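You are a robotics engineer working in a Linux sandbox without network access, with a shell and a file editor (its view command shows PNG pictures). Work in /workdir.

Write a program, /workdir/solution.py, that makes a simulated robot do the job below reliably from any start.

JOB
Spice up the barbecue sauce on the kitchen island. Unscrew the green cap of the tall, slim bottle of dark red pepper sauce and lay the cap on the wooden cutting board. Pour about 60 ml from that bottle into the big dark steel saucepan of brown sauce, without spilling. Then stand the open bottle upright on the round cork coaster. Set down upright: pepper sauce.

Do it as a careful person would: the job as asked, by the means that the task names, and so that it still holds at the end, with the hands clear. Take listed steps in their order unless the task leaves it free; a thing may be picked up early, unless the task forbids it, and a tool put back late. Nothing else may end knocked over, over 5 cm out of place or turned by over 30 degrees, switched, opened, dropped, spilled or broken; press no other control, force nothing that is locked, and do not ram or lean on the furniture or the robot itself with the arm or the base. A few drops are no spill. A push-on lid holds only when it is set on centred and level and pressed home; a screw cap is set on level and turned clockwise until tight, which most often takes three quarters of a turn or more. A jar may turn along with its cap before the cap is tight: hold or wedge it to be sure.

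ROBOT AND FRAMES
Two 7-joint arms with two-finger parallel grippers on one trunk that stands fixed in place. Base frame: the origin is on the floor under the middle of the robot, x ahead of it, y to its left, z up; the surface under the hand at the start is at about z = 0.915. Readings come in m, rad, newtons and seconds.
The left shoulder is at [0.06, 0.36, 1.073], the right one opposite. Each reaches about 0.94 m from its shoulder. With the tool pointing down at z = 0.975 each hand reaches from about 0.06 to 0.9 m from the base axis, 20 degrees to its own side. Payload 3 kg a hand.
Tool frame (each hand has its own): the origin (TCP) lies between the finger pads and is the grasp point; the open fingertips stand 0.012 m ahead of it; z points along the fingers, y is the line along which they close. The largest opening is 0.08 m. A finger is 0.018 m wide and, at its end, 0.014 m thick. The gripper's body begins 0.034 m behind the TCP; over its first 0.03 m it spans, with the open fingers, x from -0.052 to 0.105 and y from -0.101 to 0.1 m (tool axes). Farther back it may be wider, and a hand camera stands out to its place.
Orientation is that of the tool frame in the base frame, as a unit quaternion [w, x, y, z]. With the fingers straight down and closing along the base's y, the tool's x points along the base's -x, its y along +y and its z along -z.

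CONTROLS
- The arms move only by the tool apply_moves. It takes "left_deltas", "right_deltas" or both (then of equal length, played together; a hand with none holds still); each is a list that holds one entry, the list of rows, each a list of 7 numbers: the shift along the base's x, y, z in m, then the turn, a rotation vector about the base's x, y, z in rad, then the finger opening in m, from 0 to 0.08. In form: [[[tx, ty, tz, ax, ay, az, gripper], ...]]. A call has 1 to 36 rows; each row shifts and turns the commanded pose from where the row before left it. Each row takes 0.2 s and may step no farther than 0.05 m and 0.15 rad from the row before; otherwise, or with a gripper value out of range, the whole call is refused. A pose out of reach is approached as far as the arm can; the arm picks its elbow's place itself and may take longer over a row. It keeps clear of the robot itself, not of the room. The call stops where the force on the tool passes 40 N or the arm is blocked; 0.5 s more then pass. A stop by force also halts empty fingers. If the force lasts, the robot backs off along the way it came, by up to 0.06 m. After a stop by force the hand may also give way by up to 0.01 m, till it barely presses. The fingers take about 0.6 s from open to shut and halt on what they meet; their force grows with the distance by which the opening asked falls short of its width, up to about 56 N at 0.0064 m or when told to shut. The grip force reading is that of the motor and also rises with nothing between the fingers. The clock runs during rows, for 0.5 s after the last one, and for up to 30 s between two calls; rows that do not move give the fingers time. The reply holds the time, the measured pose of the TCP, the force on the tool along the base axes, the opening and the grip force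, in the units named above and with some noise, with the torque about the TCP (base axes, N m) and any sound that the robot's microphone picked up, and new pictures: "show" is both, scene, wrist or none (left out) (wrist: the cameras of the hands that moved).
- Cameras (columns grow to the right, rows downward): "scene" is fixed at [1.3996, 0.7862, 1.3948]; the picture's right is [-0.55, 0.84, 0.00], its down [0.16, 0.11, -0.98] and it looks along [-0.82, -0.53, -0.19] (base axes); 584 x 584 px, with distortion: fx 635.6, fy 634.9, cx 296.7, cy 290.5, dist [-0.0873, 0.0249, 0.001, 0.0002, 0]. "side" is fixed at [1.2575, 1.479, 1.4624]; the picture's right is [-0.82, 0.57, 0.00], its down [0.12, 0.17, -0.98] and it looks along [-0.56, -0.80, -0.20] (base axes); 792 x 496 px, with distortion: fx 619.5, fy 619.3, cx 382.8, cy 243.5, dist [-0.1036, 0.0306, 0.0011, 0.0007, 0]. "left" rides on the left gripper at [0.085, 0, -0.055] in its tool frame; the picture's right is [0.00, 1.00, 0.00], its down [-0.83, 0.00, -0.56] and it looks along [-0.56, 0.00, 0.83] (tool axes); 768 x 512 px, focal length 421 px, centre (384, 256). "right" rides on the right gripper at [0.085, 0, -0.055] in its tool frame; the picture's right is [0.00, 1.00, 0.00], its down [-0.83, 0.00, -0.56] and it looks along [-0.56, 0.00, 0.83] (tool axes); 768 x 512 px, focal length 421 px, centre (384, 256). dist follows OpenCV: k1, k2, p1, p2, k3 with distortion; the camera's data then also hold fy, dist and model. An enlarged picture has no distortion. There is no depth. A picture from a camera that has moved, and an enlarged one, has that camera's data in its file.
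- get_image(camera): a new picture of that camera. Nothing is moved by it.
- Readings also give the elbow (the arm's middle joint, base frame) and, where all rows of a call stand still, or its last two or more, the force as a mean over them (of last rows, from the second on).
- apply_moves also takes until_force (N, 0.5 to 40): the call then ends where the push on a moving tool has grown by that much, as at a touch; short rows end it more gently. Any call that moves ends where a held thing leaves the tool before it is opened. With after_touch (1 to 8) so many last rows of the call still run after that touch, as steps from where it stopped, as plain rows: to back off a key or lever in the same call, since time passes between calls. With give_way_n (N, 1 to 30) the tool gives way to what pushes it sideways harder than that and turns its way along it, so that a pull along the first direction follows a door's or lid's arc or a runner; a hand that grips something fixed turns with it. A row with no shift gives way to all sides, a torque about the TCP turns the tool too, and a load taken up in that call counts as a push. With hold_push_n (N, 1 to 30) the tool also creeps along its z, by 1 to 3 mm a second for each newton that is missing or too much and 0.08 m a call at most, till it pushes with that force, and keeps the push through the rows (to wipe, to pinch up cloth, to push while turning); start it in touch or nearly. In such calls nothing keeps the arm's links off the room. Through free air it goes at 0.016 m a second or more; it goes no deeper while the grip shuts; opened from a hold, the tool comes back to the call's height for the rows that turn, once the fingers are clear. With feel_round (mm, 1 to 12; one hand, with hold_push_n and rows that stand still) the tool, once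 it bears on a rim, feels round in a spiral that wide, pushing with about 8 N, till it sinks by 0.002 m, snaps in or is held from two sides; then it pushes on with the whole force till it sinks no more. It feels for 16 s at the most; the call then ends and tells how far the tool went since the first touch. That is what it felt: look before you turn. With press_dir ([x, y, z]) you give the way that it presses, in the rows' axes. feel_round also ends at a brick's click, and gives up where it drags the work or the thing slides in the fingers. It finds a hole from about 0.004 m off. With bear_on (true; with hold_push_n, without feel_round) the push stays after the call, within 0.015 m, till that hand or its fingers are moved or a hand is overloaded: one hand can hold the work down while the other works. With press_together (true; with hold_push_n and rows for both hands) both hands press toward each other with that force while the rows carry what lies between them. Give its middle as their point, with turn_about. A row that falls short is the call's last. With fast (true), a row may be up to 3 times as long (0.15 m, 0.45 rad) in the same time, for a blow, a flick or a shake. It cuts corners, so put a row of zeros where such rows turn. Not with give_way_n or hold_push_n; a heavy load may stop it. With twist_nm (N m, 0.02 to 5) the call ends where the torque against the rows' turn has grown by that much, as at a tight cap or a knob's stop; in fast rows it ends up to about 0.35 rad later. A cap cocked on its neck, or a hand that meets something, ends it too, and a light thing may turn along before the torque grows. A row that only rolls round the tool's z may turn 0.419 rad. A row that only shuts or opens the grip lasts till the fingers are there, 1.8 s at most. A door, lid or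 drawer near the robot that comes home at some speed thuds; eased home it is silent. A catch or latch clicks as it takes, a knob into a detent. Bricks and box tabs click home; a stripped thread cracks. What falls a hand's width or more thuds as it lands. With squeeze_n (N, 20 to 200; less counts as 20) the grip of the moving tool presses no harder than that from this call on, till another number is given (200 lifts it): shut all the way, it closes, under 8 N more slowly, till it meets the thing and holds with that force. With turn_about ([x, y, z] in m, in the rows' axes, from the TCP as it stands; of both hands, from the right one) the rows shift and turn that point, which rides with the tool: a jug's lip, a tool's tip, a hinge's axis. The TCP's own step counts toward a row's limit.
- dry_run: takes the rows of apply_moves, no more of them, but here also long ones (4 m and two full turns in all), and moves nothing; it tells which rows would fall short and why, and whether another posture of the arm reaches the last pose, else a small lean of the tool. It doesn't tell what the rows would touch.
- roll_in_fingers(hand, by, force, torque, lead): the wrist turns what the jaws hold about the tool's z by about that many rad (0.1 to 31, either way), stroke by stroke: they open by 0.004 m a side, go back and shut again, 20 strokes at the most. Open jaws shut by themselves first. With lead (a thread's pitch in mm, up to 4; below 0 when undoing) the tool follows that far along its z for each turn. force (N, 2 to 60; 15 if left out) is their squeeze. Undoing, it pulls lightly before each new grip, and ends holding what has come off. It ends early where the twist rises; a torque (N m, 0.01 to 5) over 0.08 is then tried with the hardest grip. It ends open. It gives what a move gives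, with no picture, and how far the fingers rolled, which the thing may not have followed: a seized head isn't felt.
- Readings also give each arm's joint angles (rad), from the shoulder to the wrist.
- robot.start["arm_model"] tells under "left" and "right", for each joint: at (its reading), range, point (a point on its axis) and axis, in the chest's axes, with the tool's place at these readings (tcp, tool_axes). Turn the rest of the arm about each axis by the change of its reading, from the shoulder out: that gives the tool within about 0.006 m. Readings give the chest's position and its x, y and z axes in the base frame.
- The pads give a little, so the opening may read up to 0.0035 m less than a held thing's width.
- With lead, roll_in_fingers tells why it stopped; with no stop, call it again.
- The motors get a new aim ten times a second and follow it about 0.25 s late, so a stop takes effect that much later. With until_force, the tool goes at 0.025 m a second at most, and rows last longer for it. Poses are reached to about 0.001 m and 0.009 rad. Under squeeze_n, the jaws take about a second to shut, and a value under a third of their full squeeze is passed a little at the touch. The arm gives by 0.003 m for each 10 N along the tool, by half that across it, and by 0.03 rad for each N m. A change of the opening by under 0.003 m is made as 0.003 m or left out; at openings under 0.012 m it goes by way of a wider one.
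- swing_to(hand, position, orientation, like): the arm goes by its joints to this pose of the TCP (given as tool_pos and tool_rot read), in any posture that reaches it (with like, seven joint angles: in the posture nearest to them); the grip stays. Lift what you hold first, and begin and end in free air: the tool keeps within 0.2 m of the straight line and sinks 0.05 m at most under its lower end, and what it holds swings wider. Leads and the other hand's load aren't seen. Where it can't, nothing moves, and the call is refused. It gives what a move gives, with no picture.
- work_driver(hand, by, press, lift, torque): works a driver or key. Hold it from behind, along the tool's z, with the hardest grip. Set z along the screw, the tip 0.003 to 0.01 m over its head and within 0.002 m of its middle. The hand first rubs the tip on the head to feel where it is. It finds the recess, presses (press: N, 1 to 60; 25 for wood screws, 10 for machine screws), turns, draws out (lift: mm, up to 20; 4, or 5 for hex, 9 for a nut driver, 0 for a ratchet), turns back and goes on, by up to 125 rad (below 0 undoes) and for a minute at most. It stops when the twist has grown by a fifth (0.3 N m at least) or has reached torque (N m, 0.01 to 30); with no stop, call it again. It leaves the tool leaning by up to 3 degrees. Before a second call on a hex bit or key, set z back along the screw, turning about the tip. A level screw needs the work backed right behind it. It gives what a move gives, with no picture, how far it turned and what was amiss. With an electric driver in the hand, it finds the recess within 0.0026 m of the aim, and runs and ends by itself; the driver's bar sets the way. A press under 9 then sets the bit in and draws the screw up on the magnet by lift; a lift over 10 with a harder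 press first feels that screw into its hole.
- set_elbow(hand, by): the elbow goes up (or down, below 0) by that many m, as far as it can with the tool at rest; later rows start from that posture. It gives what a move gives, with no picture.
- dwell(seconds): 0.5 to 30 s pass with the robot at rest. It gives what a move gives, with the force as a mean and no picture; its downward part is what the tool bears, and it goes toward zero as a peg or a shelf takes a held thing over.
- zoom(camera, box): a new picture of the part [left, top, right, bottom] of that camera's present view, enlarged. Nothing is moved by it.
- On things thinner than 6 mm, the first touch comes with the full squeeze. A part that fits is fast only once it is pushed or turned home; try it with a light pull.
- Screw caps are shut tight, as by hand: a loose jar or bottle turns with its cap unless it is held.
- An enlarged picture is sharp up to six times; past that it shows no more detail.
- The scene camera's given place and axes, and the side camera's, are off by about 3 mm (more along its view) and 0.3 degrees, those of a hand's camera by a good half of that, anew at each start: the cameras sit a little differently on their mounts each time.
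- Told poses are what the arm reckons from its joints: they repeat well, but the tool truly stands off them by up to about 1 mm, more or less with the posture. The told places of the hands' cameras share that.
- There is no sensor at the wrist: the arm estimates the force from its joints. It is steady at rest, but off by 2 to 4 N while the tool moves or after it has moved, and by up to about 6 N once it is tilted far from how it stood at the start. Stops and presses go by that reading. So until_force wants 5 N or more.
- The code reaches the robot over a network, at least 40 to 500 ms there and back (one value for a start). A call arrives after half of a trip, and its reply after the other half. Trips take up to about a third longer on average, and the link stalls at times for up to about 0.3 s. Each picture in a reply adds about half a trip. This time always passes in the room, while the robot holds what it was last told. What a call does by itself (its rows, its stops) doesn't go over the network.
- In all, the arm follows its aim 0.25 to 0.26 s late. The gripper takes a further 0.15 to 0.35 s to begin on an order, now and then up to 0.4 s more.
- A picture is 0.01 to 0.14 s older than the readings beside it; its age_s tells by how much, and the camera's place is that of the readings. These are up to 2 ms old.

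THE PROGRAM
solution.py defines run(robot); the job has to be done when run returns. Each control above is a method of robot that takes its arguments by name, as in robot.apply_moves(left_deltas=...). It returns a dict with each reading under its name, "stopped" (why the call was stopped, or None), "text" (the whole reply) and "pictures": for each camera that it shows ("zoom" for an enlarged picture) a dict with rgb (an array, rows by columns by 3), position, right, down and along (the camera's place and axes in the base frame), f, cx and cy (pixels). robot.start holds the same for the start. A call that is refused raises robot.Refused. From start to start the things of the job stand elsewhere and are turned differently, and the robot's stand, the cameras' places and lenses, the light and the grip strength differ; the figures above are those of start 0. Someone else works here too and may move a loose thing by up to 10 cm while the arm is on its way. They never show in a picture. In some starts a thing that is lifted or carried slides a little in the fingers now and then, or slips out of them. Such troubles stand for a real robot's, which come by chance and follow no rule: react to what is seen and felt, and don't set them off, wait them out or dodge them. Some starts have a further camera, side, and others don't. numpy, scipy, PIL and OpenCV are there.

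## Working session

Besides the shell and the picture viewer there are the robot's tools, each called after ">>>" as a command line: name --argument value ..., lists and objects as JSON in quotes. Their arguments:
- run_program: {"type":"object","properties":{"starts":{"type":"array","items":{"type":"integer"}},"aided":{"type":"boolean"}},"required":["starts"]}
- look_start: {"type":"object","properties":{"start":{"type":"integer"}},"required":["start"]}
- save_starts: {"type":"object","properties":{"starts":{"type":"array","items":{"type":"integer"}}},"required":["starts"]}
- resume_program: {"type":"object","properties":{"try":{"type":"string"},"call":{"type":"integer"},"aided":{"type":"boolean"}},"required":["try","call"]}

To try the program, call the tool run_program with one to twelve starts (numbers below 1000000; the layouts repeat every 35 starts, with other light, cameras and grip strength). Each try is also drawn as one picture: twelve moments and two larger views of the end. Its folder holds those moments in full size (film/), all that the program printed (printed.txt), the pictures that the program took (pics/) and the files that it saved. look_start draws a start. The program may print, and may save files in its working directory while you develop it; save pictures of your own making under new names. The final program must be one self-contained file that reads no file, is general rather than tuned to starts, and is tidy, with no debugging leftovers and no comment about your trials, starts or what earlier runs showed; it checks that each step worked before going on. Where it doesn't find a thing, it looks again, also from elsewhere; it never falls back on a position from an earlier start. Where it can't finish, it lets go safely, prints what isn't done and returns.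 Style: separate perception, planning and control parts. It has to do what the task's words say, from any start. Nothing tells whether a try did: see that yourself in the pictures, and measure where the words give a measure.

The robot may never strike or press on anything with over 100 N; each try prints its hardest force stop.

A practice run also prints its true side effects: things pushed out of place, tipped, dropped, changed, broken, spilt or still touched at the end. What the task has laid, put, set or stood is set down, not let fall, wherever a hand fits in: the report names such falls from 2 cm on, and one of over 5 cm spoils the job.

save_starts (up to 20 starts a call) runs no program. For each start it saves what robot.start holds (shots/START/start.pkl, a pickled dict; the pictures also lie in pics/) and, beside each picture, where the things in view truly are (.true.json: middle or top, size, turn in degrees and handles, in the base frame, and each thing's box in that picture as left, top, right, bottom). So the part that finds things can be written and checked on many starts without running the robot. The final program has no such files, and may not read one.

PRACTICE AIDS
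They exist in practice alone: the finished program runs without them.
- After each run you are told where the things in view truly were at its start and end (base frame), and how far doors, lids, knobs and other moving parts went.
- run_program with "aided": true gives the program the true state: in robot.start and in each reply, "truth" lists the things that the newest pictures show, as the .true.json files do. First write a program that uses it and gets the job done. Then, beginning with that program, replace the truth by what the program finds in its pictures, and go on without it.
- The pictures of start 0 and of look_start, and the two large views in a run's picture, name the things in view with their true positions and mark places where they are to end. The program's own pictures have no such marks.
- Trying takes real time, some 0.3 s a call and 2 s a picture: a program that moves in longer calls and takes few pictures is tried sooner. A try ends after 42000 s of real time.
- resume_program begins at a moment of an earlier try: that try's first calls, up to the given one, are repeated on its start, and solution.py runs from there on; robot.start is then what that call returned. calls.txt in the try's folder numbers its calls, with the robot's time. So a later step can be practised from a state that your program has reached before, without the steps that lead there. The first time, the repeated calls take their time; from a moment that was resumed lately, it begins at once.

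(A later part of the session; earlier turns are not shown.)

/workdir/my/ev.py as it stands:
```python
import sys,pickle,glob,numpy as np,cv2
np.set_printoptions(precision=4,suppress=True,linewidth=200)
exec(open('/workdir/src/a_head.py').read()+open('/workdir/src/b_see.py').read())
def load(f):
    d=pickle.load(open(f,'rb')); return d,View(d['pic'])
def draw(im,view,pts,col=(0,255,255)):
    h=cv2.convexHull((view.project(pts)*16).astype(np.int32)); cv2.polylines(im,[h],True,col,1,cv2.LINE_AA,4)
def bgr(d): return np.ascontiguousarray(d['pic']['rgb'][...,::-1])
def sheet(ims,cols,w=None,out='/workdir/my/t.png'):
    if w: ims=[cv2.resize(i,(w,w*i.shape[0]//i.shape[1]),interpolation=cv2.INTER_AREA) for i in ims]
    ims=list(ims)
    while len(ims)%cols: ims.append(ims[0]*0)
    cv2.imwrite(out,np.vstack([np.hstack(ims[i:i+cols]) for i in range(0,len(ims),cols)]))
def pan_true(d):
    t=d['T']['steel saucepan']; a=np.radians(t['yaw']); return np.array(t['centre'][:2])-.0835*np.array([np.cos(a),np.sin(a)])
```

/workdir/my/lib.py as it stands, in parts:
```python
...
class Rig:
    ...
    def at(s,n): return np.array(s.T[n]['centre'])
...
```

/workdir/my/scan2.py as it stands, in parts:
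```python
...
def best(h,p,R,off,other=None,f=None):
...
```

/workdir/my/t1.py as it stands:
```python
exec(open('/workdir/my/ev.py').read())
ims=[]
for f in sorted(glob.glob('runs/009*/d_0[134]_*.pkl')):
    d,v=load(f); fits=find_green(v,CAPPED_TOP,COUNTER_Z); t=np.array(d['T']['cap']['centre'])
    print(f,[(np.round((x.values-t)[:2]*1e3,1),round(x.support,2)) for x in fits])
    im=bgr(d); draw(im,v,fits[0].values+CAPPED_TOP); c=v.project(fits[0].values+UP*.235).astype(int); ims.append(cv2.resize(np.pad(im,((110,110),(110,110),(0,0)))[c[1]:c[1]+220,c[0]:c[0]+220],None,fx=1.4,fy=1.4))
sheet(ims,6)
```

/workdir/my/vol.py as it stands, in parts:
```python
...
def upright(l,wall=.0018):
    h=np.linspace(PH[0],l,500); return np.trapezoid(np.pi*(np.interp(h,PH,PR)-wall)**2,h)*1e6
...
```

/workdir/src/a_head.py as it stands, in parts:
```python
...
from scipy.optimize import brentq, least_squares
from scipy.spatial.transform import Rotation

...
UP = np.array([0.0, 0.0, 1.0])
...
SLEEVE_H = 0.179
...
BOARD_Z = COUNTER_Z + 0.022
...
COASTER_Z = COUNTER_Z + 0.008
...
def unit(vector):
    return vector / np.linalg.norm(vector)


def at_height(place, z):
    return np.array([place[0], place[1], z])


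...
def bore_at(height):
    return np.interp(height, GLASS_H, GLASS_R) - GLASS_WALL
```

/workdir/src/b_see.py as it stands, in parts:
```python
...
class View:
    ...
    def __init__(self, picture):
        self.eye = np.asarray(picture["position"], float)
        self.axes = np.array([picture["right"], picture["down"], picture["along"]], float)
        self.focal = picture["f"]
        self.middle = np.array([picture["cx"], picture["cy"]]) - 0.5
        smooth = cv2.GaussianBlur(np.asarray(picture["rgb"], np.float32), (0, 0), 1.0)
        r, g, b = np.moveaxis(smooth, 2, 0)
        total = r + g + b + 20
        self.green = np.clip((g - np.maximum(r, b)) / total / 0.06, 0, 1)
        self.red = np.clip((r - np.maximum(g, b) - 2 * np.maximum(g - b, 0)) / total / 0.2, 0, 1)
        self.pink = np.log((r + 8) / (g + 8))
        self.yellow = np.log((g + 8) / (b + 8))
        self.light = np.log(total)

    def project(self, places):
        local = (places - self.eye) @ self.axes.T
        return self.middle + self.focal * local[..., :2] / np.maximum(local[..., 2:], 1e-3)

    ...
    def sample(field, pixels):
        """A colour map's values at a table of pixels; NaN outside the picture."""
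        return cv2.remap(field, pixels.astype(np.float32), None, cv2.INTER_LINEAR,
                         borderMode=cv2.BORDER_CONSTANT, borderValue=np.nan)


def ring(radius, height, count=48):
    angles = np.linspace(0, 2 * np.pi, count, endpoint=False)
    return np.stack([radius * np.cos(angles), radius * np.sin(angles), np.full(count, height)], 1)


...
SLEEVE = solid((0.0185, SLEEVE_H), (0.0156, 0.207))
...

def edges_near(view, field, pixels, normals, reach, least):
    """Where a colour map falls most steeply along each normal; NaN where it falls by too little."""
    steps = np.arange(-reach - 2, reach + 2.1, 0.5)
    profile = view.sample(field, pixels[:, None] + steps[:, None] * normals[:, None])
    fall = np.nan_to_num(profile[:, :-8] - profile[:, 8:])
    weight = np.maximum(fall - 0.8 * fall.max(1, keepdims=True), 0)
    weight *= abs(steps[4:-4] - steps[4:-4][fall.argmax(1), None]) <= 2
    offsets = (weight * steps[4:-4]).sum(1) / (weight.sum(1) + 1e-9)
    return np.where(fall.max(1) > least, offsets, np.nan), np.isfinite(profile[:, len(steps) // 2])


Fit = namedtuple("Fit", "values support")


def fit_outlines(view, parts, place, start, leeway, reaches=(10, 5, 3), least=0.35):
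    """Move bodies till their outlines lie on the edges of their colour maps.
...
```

View /workdir/my/t.png

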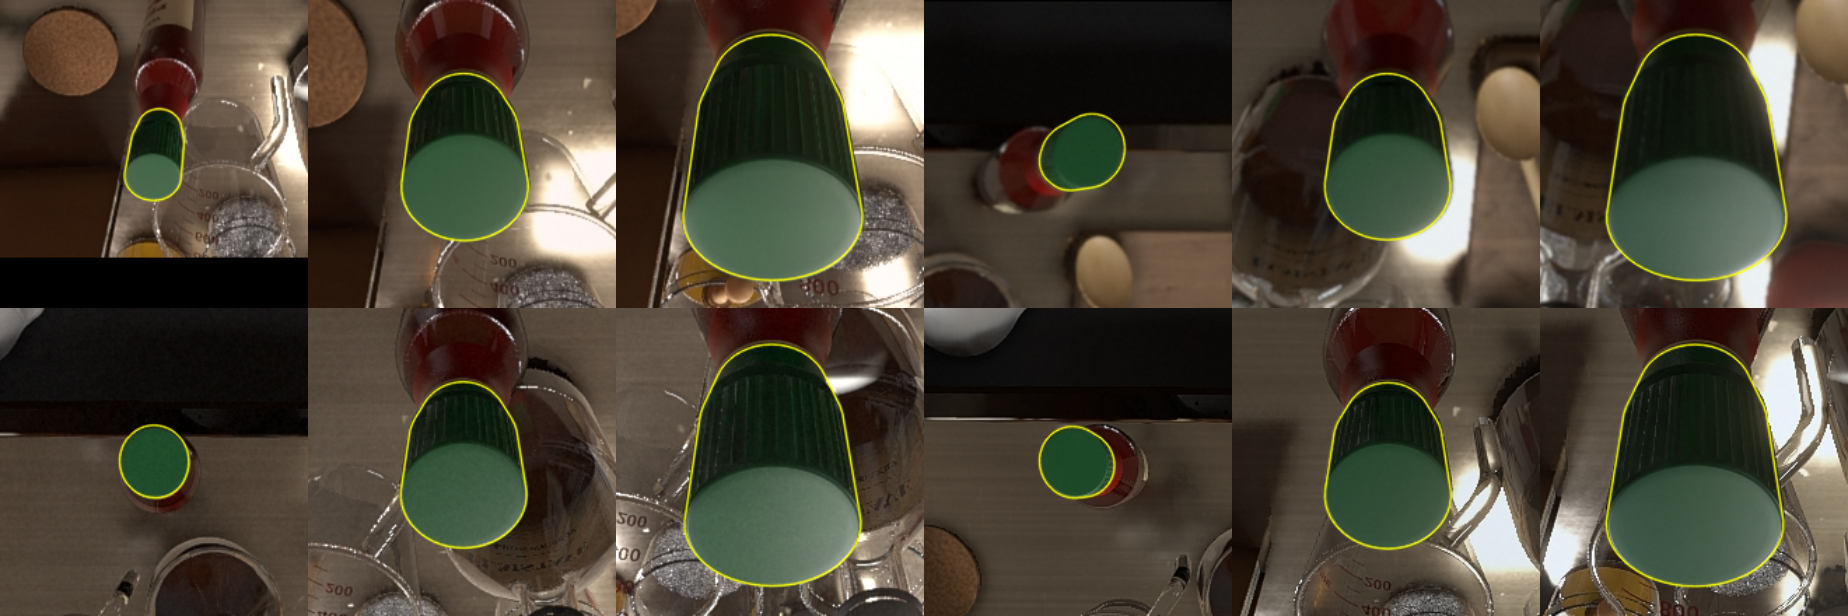

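```bash
cd /workdir && cat >> src/b_see.py <<'E'


def edge_score(view, field, inner, outer):
    """For each row of paired points, by how much a colour map is higher at the inner ones."""
    fall = view.sample(field, view.project(inner)) - view.sample(field, view.project(outer))
    return np.nan_to_num(fall).mean(1)


def find_sleeve(view, foot, axis):
    """The middle of the red sleeve's lower edge, for a bottle near the expected foot and axis."""
    frame = Rotation.align_vectors([axis], [UP])[0].as_matrix()
    body = (SLEEVE - SLEEVE_H * UP) @ frame.T
    fits = [fit_outlines(view, [(view.red, body)], shifted, foot + (SLEEVE_H - drop) * axis,
                         [0.01, 0.01, 0.02], (40, 20, 10, 5, 3))
            for drop in (-0.003, 0.002, 0.008, 0.015, 0.025)]
    return max(fits, key=lambda fit: fit.support)


def find_sauce_surface(view, sleeve, axis):
    """The middle of the sauce's surface in an upright bottle, from its far edge."""
    levels = np.arange(0.04, SLEEVE_H - 0.005, 0.0005)
    centres = sleeve + (levels - SLEEVE_H)[:, None] * axis
    circle = ring(1.0, 0.0, 96)
    far = circle[circle @ unit(at_height(sleeve - view.eye, 0)) > 0.1]
    edge = centres[:, None] + bore_at(levels)[:, None, None] * far
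    level = levels[edge_score(view, view.red, edge - 0.002 * UP, edge + 0.002 * UP).argmax()]
    fit = Fit(sleeve + (level - SLEEVE_H) * axis, 0.0)
    for reaches in ((16, 8), (6, 3)):
        level = SLEEVE_H - (sleeve - fit.values) @ axis
        fit = fit_outlines(view, [(view.red, ring(bore_at(level), 0.0, 96))], shifted, fit.values,
                           [0.003, 0.003, 0.01], reaches)
    return fit
E
cat > my/t2.py <<'E'
exec(open('/workdir/my/ev.py').read())
sys.path.insert(0,'my'); import vol
ims=[]
for f in sorted(glob.glob('runs/009*/d_*level.pkl')):
    d,v=load(f); p,R=d['pose']['left']; ax=R[:,0]; foot=p+R[:,2]*.002-.1*ax
    s=find_sleeve(v,foot,ax); l=find_sauce_surface(v,s.values,ax); h=SLEEVE_H-np.linalg.norm(s.values-l.values)
    tt=np.array(d['T']['pepper sauce bottle']['centre'])+UP*(.179-.1265)
    print(f[5:-4],'sleeve',np.round((s.values-p)@R*1e3,1),round(s.support,2),'true',np.round((tt-p)@R*1e3,0),'lev',np.round((l.values-p)@R*1e3,1),round(l.support,2),'h',round(h*1e3,1),'V',round(vol.upright(h),1))
    im=bgr(d); draw(im,v,s.values+SLEEVE-SLEEVE_H*UP); draw(im,v,l.values+ring(bore_at(h),0,96)); ims.append(im[:,170:600])
sheet(ims,6,320)
E
python my/t2.py
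```

```text
009_start1/d_10_level sleeve [79.7 -1.8  4. ] 0.74 true [79. -0.  1.] lev [56.7 -1.6  1.4] 0.48 h 155.9 V 355.5
009_start1/d_12_level sleeve [79.6 -1.7  3.8] 0.7 true [78. -0.  1.] lev [55.9 -1.4  2.5] 0.6 h 155.2 V 354.3
009_start1/d_16_level sleeve [80.1 -1.5  3.9] 0.77 true [79.  0.  1.] lev [56.3 -1.7  2.7] 0.59 h 155.2 V 354.2
009_start1/d_18_level sleeve [79.9 -1.4  4.2] 0.65 true [78.  1.  1.] lev [32.3 -1.6  3.7] 0.61 h 131.4 V 303.1
009_start1/d_19_level sleeve [80.  -1.5  4.1] 0.7 true [78.  0.  1.] lev [14.8 -1.3  2.1] 0.68 h 113.8 V 261.8
009_start1/d_20_level sleeve [80.1 -1.6  4.6] 0.7 true [79.  1.  1.] lev [13.  -2.1  7.6] 0.33 h 111.8 V 257.1
009_start22/d_10_level sleeve [80.8  1.   5.6] 0.81 true [79.  0.  2.] lev [29.8  1.   5.2] 0.38 h 128.0 V 295.1
009_start22/d_12_level sleeve [81.1  1.4  5.9] 0.76 true [79.  1.  3.] lev [29.8  1.3  5.2] 0.6 h 127.7 V 294.2
009_start22/d_16_level sleeve [81.1  1.5  5.4] 0.67 true [78.  1.  3.] lev [29.6  1.5  5.2] 0.59 h 127.5 V 293.9
009_start22/d_18_level sleeve [81.1  1.5  5.6] 0.67 true [79. -0.  3.] lev [23.5  1.   5.5] 0.56 h 121.3 V 279.4
009_start22/d_19_level sleeve [80.9  1.5  5.5] 0.67 true [79.  0.  3.] lev [8.  1.3 4.5] 0.56 h 106.1 V 243.8
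009_start22/d_20_level sleeve [81.1  1.2  5.6] 0.95 true [79.  0.  3.] lev [9.5 0.9 3.9] 0.49 h 107.4 V 246.8
009_start3/d_10_level sleeve [81.2  0.   4.1] 0.86 true [79.  0.  3.] lev [59.8  0.3  1.5] 0.51 h 157.5 V 358.2
009_start3/d_12_level sleeve [81.2  0.2  4.5] 0.85 true [79. -0.  3.] lev [59.   0.4  3.8] 0.57 h 156.8 V 357.0
009_start3/d_16_level sleeve [81.   0.3  4.1] 0.8 true [80. -0.  2.] lev [58.9  0.5  3.5] 0.58 h 156.9 V 357.1
009_start3/d_18_level sleeve [80.9  0.2  4.3] 0.8 true [80. -1.  3.] lev [30.7  0.5  4. ] 0.56 h 128.8 V 296.8
009_start3/d_19_level sleeve [81.2  0.1  4. ] 0.8 true [80.  0.  2.] lev [10.3  0.3  2.3] 0.58 h 108.1 V 248.4
009_start3/d_20_level sleeve [80.6  0.6  4.8] 0.76 true [80.  0.  3.] lev [11.3  0.6  1.8] 0.42 h 109.7 V 252.2
009_start30/d_10_level sleeve [79.5  1.1  7.4] 0.83 true [79.  0.  2.] lev [48.9  1.5  4.5] 0.42 h 148.2 V 341.0
009_start30/d_12_level sleeve [78.6  1.1  6.2] 0.71 true [78.  0.  1.] lev [46.9  1.4  5.3] 0.68 h 147.3 V 339.0
009_start30/d_16_level sleeve [79.1  0.9  5.9] 0.67 true [77.  0.  0.] lev [47.3  1.1  5.1] 0.63 h 147.3 V 339.0
009_start30/d_18_level sleeve [78.7  1.2  5.6] 0.71 true [78.  0.  0.] lev [28.6  1.9  5.5] 0.61 h 128.9 V 297.2
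009_start30/d_19_level sleeve [79.   1.5  5.8] 0.71 true [78. -0.  1.] lev [10.7  2.   4.4] 0.53 h 110.7 V 254.5
009_start30/d_20_level sleeve [79.   0.9  6.4] 0.72 true [78. -0.  0.] lev [11.6  2.4  4.8] 0.49 h 111.6 V 256.7
```

View /workdir/my/t.png

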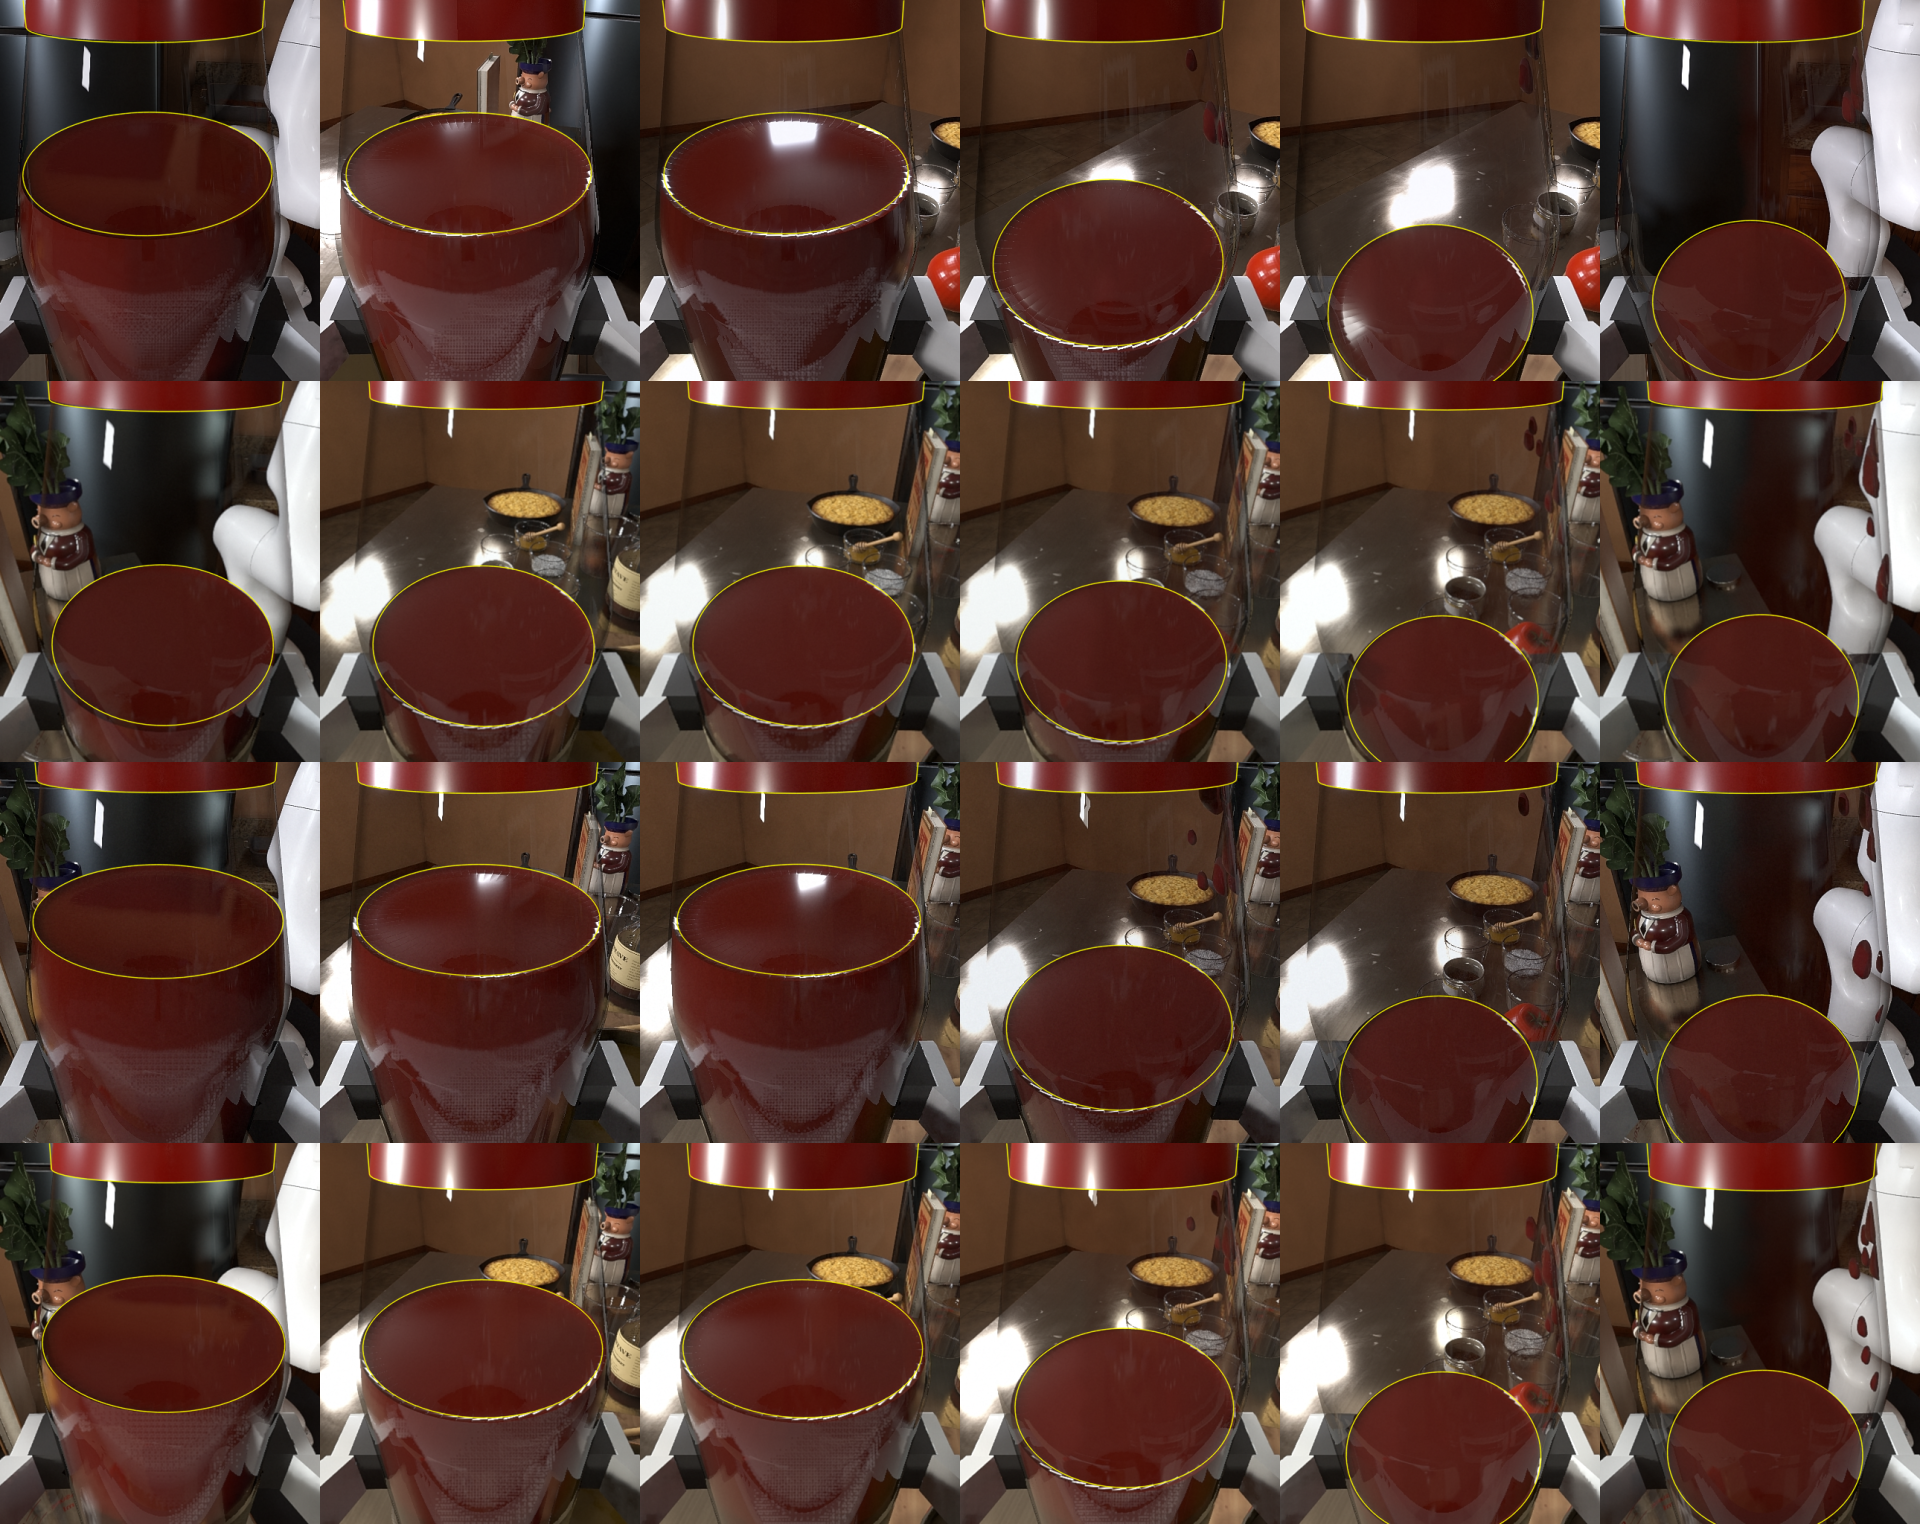

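```bash
cd /workdir && python - <<'E'
s=open('src/b_see.py').read()
s=s.replace('''        smooth = cv2.GaussianBlur(np.asarray(picture["rgb"], np.float32), (0, 0), 1.0)
        r, g, b = np.moveaxis(smooth, 2, 0)
''','''        self.colour = cv2.GaussianBlur(np.asarray(picture["rgb"], np.float32), (0, 0), 1.0)
        r, g, b = np.moveaxis(self.colour, 2, 0)
''')
s=s.replace("borderValue=np.nan)","borderValue=(np.nan,) * 3)")
a=s.index('def edges_near'); b=s.index('Fit = namedtuple')
s=s[:a]+'''def edges_near(view, field, pixels, normals, reach, least):
    """How far along each normal a colour map falls most; NaN where it falls by too little."""
    steps = np.arange(-reach - 2, reach + 2.1, 0.5)
    probes = pixels[:, None] + steps[:, None] * normals[:, None]
    profile, colours, steps = view.sample(field, probes), view.sample(view.colour, probes), steps[4:-4]
    fall = np.nan_to_num(profile[:, :-8] - profile[:, 8:])
    change = np.nan_to_num(np.linalg.norm(colours[:, 3:-5] - colours[:, 5:-3], axis=2))
    change *= abs(steps - steps[fall.argmax(1), None]) <= 2.5
    weight = np.maximum(change - 0.7 * change.max(1, keepdims=True), 0)
    offsets = (weight * steps).sum(1) / (weight.sum(1) + 1e-9)
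    return np.where(fall.max(1) > least, offsets, np.nan), np.isfinite(profile[:, len(steps) // 2 + 4])


'''+s[b:]
open('src/b_see.py','w').write(s)
E
python my/t2.py; python my/t1.py
```

```text
009_start1/d_10_level sleeve [79.7 -1.8  4.2] 0.78 true [79. -0.  1.] lev [56.8 -1.7  0.5] 0.5 h 155.8 V 355.3
009_start1/d_12_level sleeve [79.6 -1.7  3.8] 0.74 true [78. -0.  1.] lev [55.8 -1.6  2.5] 0.63 h 155.2 V 354.2
009_start1/d_16_level sleeve [80.1 -1.5  3.8] 0.77 true [79.  0.  1.] lev [56.5 -1.6  2.3] 0.67 h 155.4 V 354.6
009_start1/d_18_level sleeve [79.9 -1.3  4.2] 0.73 true [78.  1.  1.] lev [32.5 -1.8  3.4] 0.74 h 131.6 V 303.4
009_start1/d_19_level sleeve [80.  -1.4  4. ] 0.77 true [78.  0.  1.] lev [15.  -1.5  1.9] 0.68 h 114.0 V 262.1
009_start1/d_20_level sleeve [80.2 -1.6  4.7] 0.74 true [79.  1.  1.] lev [13.1 -1.7  6.7] 0.34 h 111.9 V 257.3
009_start22/d_10_level sleeve [80.8  1.1  5.7] 0.86 true [79.  0.  2.] lev [30.4  0.8  3.8] 0.54 h 128.5 V 296.2
009_start22/d_12_level sleeve [81.1  1.5  5.9] 0.81 true [79.  1.  3.] lev [30.2  1.2  4.8] 0.59 h 128.0 V 295.1
009_start22/d_16_level sleeve [81.   1.6  5.6] 0.71 true [78.  1.  3.] lev [29.8  1.3  5. ] 0.62 h 127.8 V 294.6
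009_start22/d_18_level sleeve [81.2  1.5  5.6] 0.67 true [79. -0.  3.] lev [24.   0.8  5.1] 0.63 h 121.9 V 280.6
009_start22/d_19_level sleeve [80.9  1.6  5.5] 0.67 true [79.  0.  3.] lev [8.8 1.  3.8] 0.47 h 106.9 V 245.5
009_start22/d_20_level sleeve [81.1  1.3  5.6] 0.81 true [79.  0.  3.] lev [9.7 1.2 3.7] 0.43 h 107.6 V 247.2
009_start3/d_10_level sleeve [81.2  0.2  4.2] 0.76 true [79.  0.  3.] lev [59.9  0.2  1.1] 0.53 h 157.4 V 358.1
009_start3/d_12_level sleeve [81.1  0.1  4.6] 0.8 true [79. -0.  3.] lev [59.   0.2  3.6] 0.54 h 156.9 V 357.1
009_start3/d_16_level sleeve [80.9  0.2  4.6] 0.81 true [80. -0.  2.] lev [58.9  0.3  3.2] 0.54 h 157.0 V 357.3
009_start3/d_18_level sleeve [80.9  0.2  4.6] 0.8 true [80. -1.  3.] lev [30.9  0.6  3.7] 0.59 h 129.0 V 297.4
009_start3/d_19_level sleeve [81.1  0.   4.4] 0.85 true [80.  0.  2.] lev [11.1  0.   1.9] 0.65 h 108.9 V 250.4
009_start3/d_20_level sleeve [80.6  0.8  4.9] 0.86 true [80.  0.  3.] lev [11.1  0.6  2.2] 0.55 h 109.4 V 251.5
009_start30/d_10_level sleeve [79.6  1.2  7.4] 0.87 true [79.  0.  2.] lev [49.1  1.4  4.1] 0.58 h 148.4 V 341.3
009_start30/d_12_level sleeve [78.7  1.2  6.2] 0.71 true [78.  0.  1.] lev [47.4  1.4  4.7] 0.72 h 147.7 V 340.0
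009_start30/d_16_level sleeve [79.1  0.9  6. ] 0.75 true [77.  0.  0.] lev [47.9  1.2  4.4] 0.62 h 147.8 V 340.1
009_start30/d_18_level sleeve [78.7  1.3  5.7] 0.71 true [78.  0.  0.] lev [29.   1.7  5.1] 0.62 h 129.3 V 298.1
009_start30/d_19_level sleeve [79.   1.5  5.9] 0.71 true [78. -0.  1.] lev [11.3  1.8  3.9] 0.57 h 111.3 V 256.0
009_start30/d_20_level sleeve [79.   1.1  6.3] 0.8 true [78. -0.  0.] lev [11.6  2.2  4.6] 0.51 h 111.6 V 256.5
runs/009_start1/d_01_surveyR.pkl [(array([0.9, 1.4]), np.float64(0.82))]
runs/009_start1/d_03_hover.pkl [(array([0.9, 2.2]), np.float64(0.96))]
runs/009_start1/d_04_near.pkl [(array([0.4, 1.7]), np.float64(0.86))]
runs/009_start22/d_01_surveyR.pkl [(array([-0.2,  0.9]), np.float64(0.96))]
runs/009_start22/d_03_hover.pkl [(array([1.6, 0.8]), np.float64(0.91))]
runs/009_start22/d_04_near.pkl [(array([1.1, 1.1]), np.float64(0.61))]
runs/009_start3/d_01_surveyR.pkl [(array([-0.2,  0.2]), np.float64(0.98))]
runs/009_start3/d_03_hover.pkl [(array([1.1, 0.2]), np.float64(0.83))]
runs/009_start3/d_04_near.pkl [(array([1. , 0.6]), np.float64(0.88))]
runs/009_start30/d_01_surveyR.pkl [(array([-2.8,  0.9]), np.float64(0.97))]
runs/009_start30/d_03_hover.pkl [(array([-0.6, -0.4]), np.float64(0.94))]
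runs/009_start30/d_04_near.pkl [(array([-0.6, -0.6]), np.float64(0.8))]
```

```bash
cd /workdir && sed -i 's/^from scipy.spatial.transform import Rotation/from scipy.signal import fftconvolve\nfrom scipy.spatial.transform import Rotation/' src/a_head.py && cat >> src/b_see.py <<'E'


class Plan:
    """A level plane in front of the robot as a view shows it, laid out as a map in x and y."""

    STEP = 0.003

    def __init__(self, view, z):
        x, y = np.meshgrid(np.arange(0.05, 1.0, self.STEP), np.arange(-0.8, 0.8, self.STEP), indexing="ij")
        self.view = view
        self.places = np.stack([x, y, np.full(x.shape, z)], 2)
        self.pixels = view.project(self.places)

    def map(self, field):
        return self.view.sample(field, self.pixels)

    def slopes(self, field, soft):
        """The way a colour map rises, as complex numbers x + iy that near 1 in size past a soft slope."""
        along_x, along_y = np.gradient(cv2.GaussianBlur(self.map(field), (0, 0), 0.7))
        slope = np.nan_to_num(along_x + 1j * along_y)
        return slope / (abs(slope) + soft)

    def match(self, slopes, points, ways):
        """For each place, how well the slopes at these offsets from it agree with the ways."""
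        cells = np.round(points[:, :2] / self.STEP).astype(int)
        size = abs(cells).max()
        kernel = np.zeros((2 * size + 1, 2 * size + 1), complex)
        np.add.at(kernel, tuple((size - cells).T), np.conj(ways) / len(ways))
        return fftconvolve(slopes, kernel, "same").real

    def peaks(self, score, count):
        """The best places of a score, well apart from each other."""
        score = score.copy()
        for _ in range(count):
            cell = np.unravel_index(score.argmax(), score.shape)
            yield Fit(self.places[cell], score[cell])
            score[self.distance(self.places[cell]) < 0.03] = -1

    def distance(self, place):
        return np.linalg.norm(self.places[..., :2] - place[:2], axis=2)


def inward(circle):
    return -np.exp(1j * np.arctan2(circle[:, 1], circle[:, 0]))


def middling(values):
    values = values[np.isfinite(values)]
    return np.median(values) if values.size else np.nan
E
cat > my/t3.py <<'E'
exec(open('/workdir/my/ev.py').read())
for f in sorted(glob.glob('runs/009*/d_*surveyL.pkl')+glob.glob('runs/009*/d_*panview.pkl')+glob.glob('runs/009*/d_*board*.pkl')):
    d,v=load(f); best=[]
    for z in np.arange(1.03,1.065,.004):
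      P=Plan(v,z); s=P.slopes(v.light,.05); s2=s*s/(abs(s)+1e-9)
      for r in (.093,.095,.097,.099):
        c=ring(r,0,120); sc=P.match(s2,c,inward(c)**2); p=next(P.peaks(sc,1)); best.append((round(p.support,2),round(z,3),r,np.round((p.values[:2]-pan_true(d))*1e3)))
    best.sort(key=lambda x:-x[0]); print(f[5:-4],*[f'{b[0]} z{b[1]} r{b[2]} {b[3]} |' for b in best[:3]])
E
time python my/t3.py
```

```text
009_start1/d_02_surveyL 0.5 z1.046 r0.093 [ 4. -5.] | 0.5 z1.05 r0.093 [-2. -5.] | 0.49 z1.03 r0.093 [7. 1.] |
009_start1/d_13_board 0.39 z1.046 r0.097 [-122.  -92.] | 0.39 z1.05 r0.097 [-122.  -95.] | 0.39 z1.058 r0.095 [-125. -104.] |
009_start1/d_15_board2 0.32 z1.03 r0.097 [19. 28.] | 0.32 z1.034 r0.097 [16. 25.] | 0.32 z1.034 r0.099 [22. 31.] |
009_start1/d_17_panview 0.67 z1.054 r0.097 [4. 7.] | 0.67 z1.058 r0.097 [-2. -2.] | 0.66 z1.05 r0.099 [ 7. 13.] |
009_start22/d_02_surveyL 0.81 z1.046 r0.097 [5. 2.] | 0.81 z1.054 r0.095 [2. 2.] | 0.8 z1.042 r0.097 [5. 2.] |
009_start22/d_13_board 0.33 z1.03 r0.093 [-214.   68.] | 0.33 z1.034 r0.093 [-214.   74.] | 0.33 z1.038 r0.097 [-112. -124.] |
009_start22/d_15_board2 0.83 z1.046 r0.099 [ 8. 11.] | 0.83 z1.054 r0.097 [5. 5.] | 0.83 z1.058 r0.095 [2. 2.] |
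009_start22/d_17_panview 0.69 z1.046 r0.097 [ 8. 23.] | 0.68 z1.038 r0.099 [11. 35.] | 0.68 z1.042 r0.097 [11. 26.] |
009_start3/d_02_surveyL 0.79 z1.038 r0.099 [8. 2.] | 0.79 z1.042 r0.099 [8. 2.] | 0.79 z1.054 r0.095 [5. 2.] |
009_start3/d_13_board 0.35 z1.058 r0.099 [-190.   50.] | 0.35 z1.062 r0.097 [-190.   44.] | 0.35 z1.062 r0.099 [-190.   47.] |
009_start3/d_15_board2 0.82 z1.042 r0.099 [ 8. 11.] | 0.82 z1.046 r0.099 [8. 8.] | 0.81 z1.05 r0.097 [5. 5.] |
009_start3/d_17_panview 0.67 z1.042 r0.097 [11. 23.] | 0.67 z1.042 r0.099 [11. 26.] | 0.67 z1.046 r0.097 [ 8. 20.] |
009_start30/d_02_surveyL 0.77 z1.062 r0.093 [-1.  3.] | 0.76 z1.034 r0.099 [8. 6.] | 0.76 z1.038 r0.099 [5. 6.] |
009_start30/d_13_board 0.39 z1.062 r0.095 [ 8. -3.] | 0.38 z1.042 r0.099 [11. 12.] | 0.38 z1.058 r0.095 [11.  0.] |
009_start30/d_15_board2 0.82 z1.042 r0.099 [11. 12.] | 0.8 z1.046 r0.099 [8. 9.] | 0.8 z1.054 r0.095 [5. 0.] |
009_start30/d_17_panview 0.69 z1.046 r0.097 [11. 21.] | 0.69 z1.058 r0.093 [5. 0.] | 0.68 z1.038 r0.099 [14. 33.] |
real	0m7.404s
user	0m6.958s
sys	0m0.527s
```

```bash
cd /workdir && sed -i 's/^PAN_R = .*/PAN_R = 0.096/; s/^PAN_RIM_Z = .*/PAN_RIM_Z = BOARD_Z + 0.12/' src/a_head.py && cat > my/t4.py <<'E'
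exec(open('/workdir/my/ev.py').read())
ims=[]
def show(m,lo,hi): return cv2.applyColorMap(np.clip(np.nan_to_num((m-lo)/(hi-lo))*255,0,255).astype(np.uint8),cv2.COLORMAP_TURBO)
for f in sorted(glob.glob('runs/009*/d_*surveyL.pkl')):
    d,v=load(f); P=Plan(v,BOARD_Z); sl=np.s_[:,230:500]
    ims+=[np.clip(np.nan_to_num(P.map(v.colour))*1.5,0,255).astype(np.uint8)[...,::-1][sl],show(P.map(v.pink),0,.6)[sl],show(P.map(v.yellow),0,.8)[sl]]
    d,v=load(f.replace('02_surveyL','01_surveyR')); P=Plan(v,COASTER_Z); sl=np.s_[:,30:300]
    ims+=[np.clip(np.nan_to_num(P.map(v.colour))*1.5,0,255).astype(np.uint8)[...,::-1][sl],show(P.map(v.pink),0,.6)[sl],show(P.map(v.yellow),0,.8)[sl]]
sheet(ims,6,320)
E
python my/t4.py
```

```text
(no output)
```

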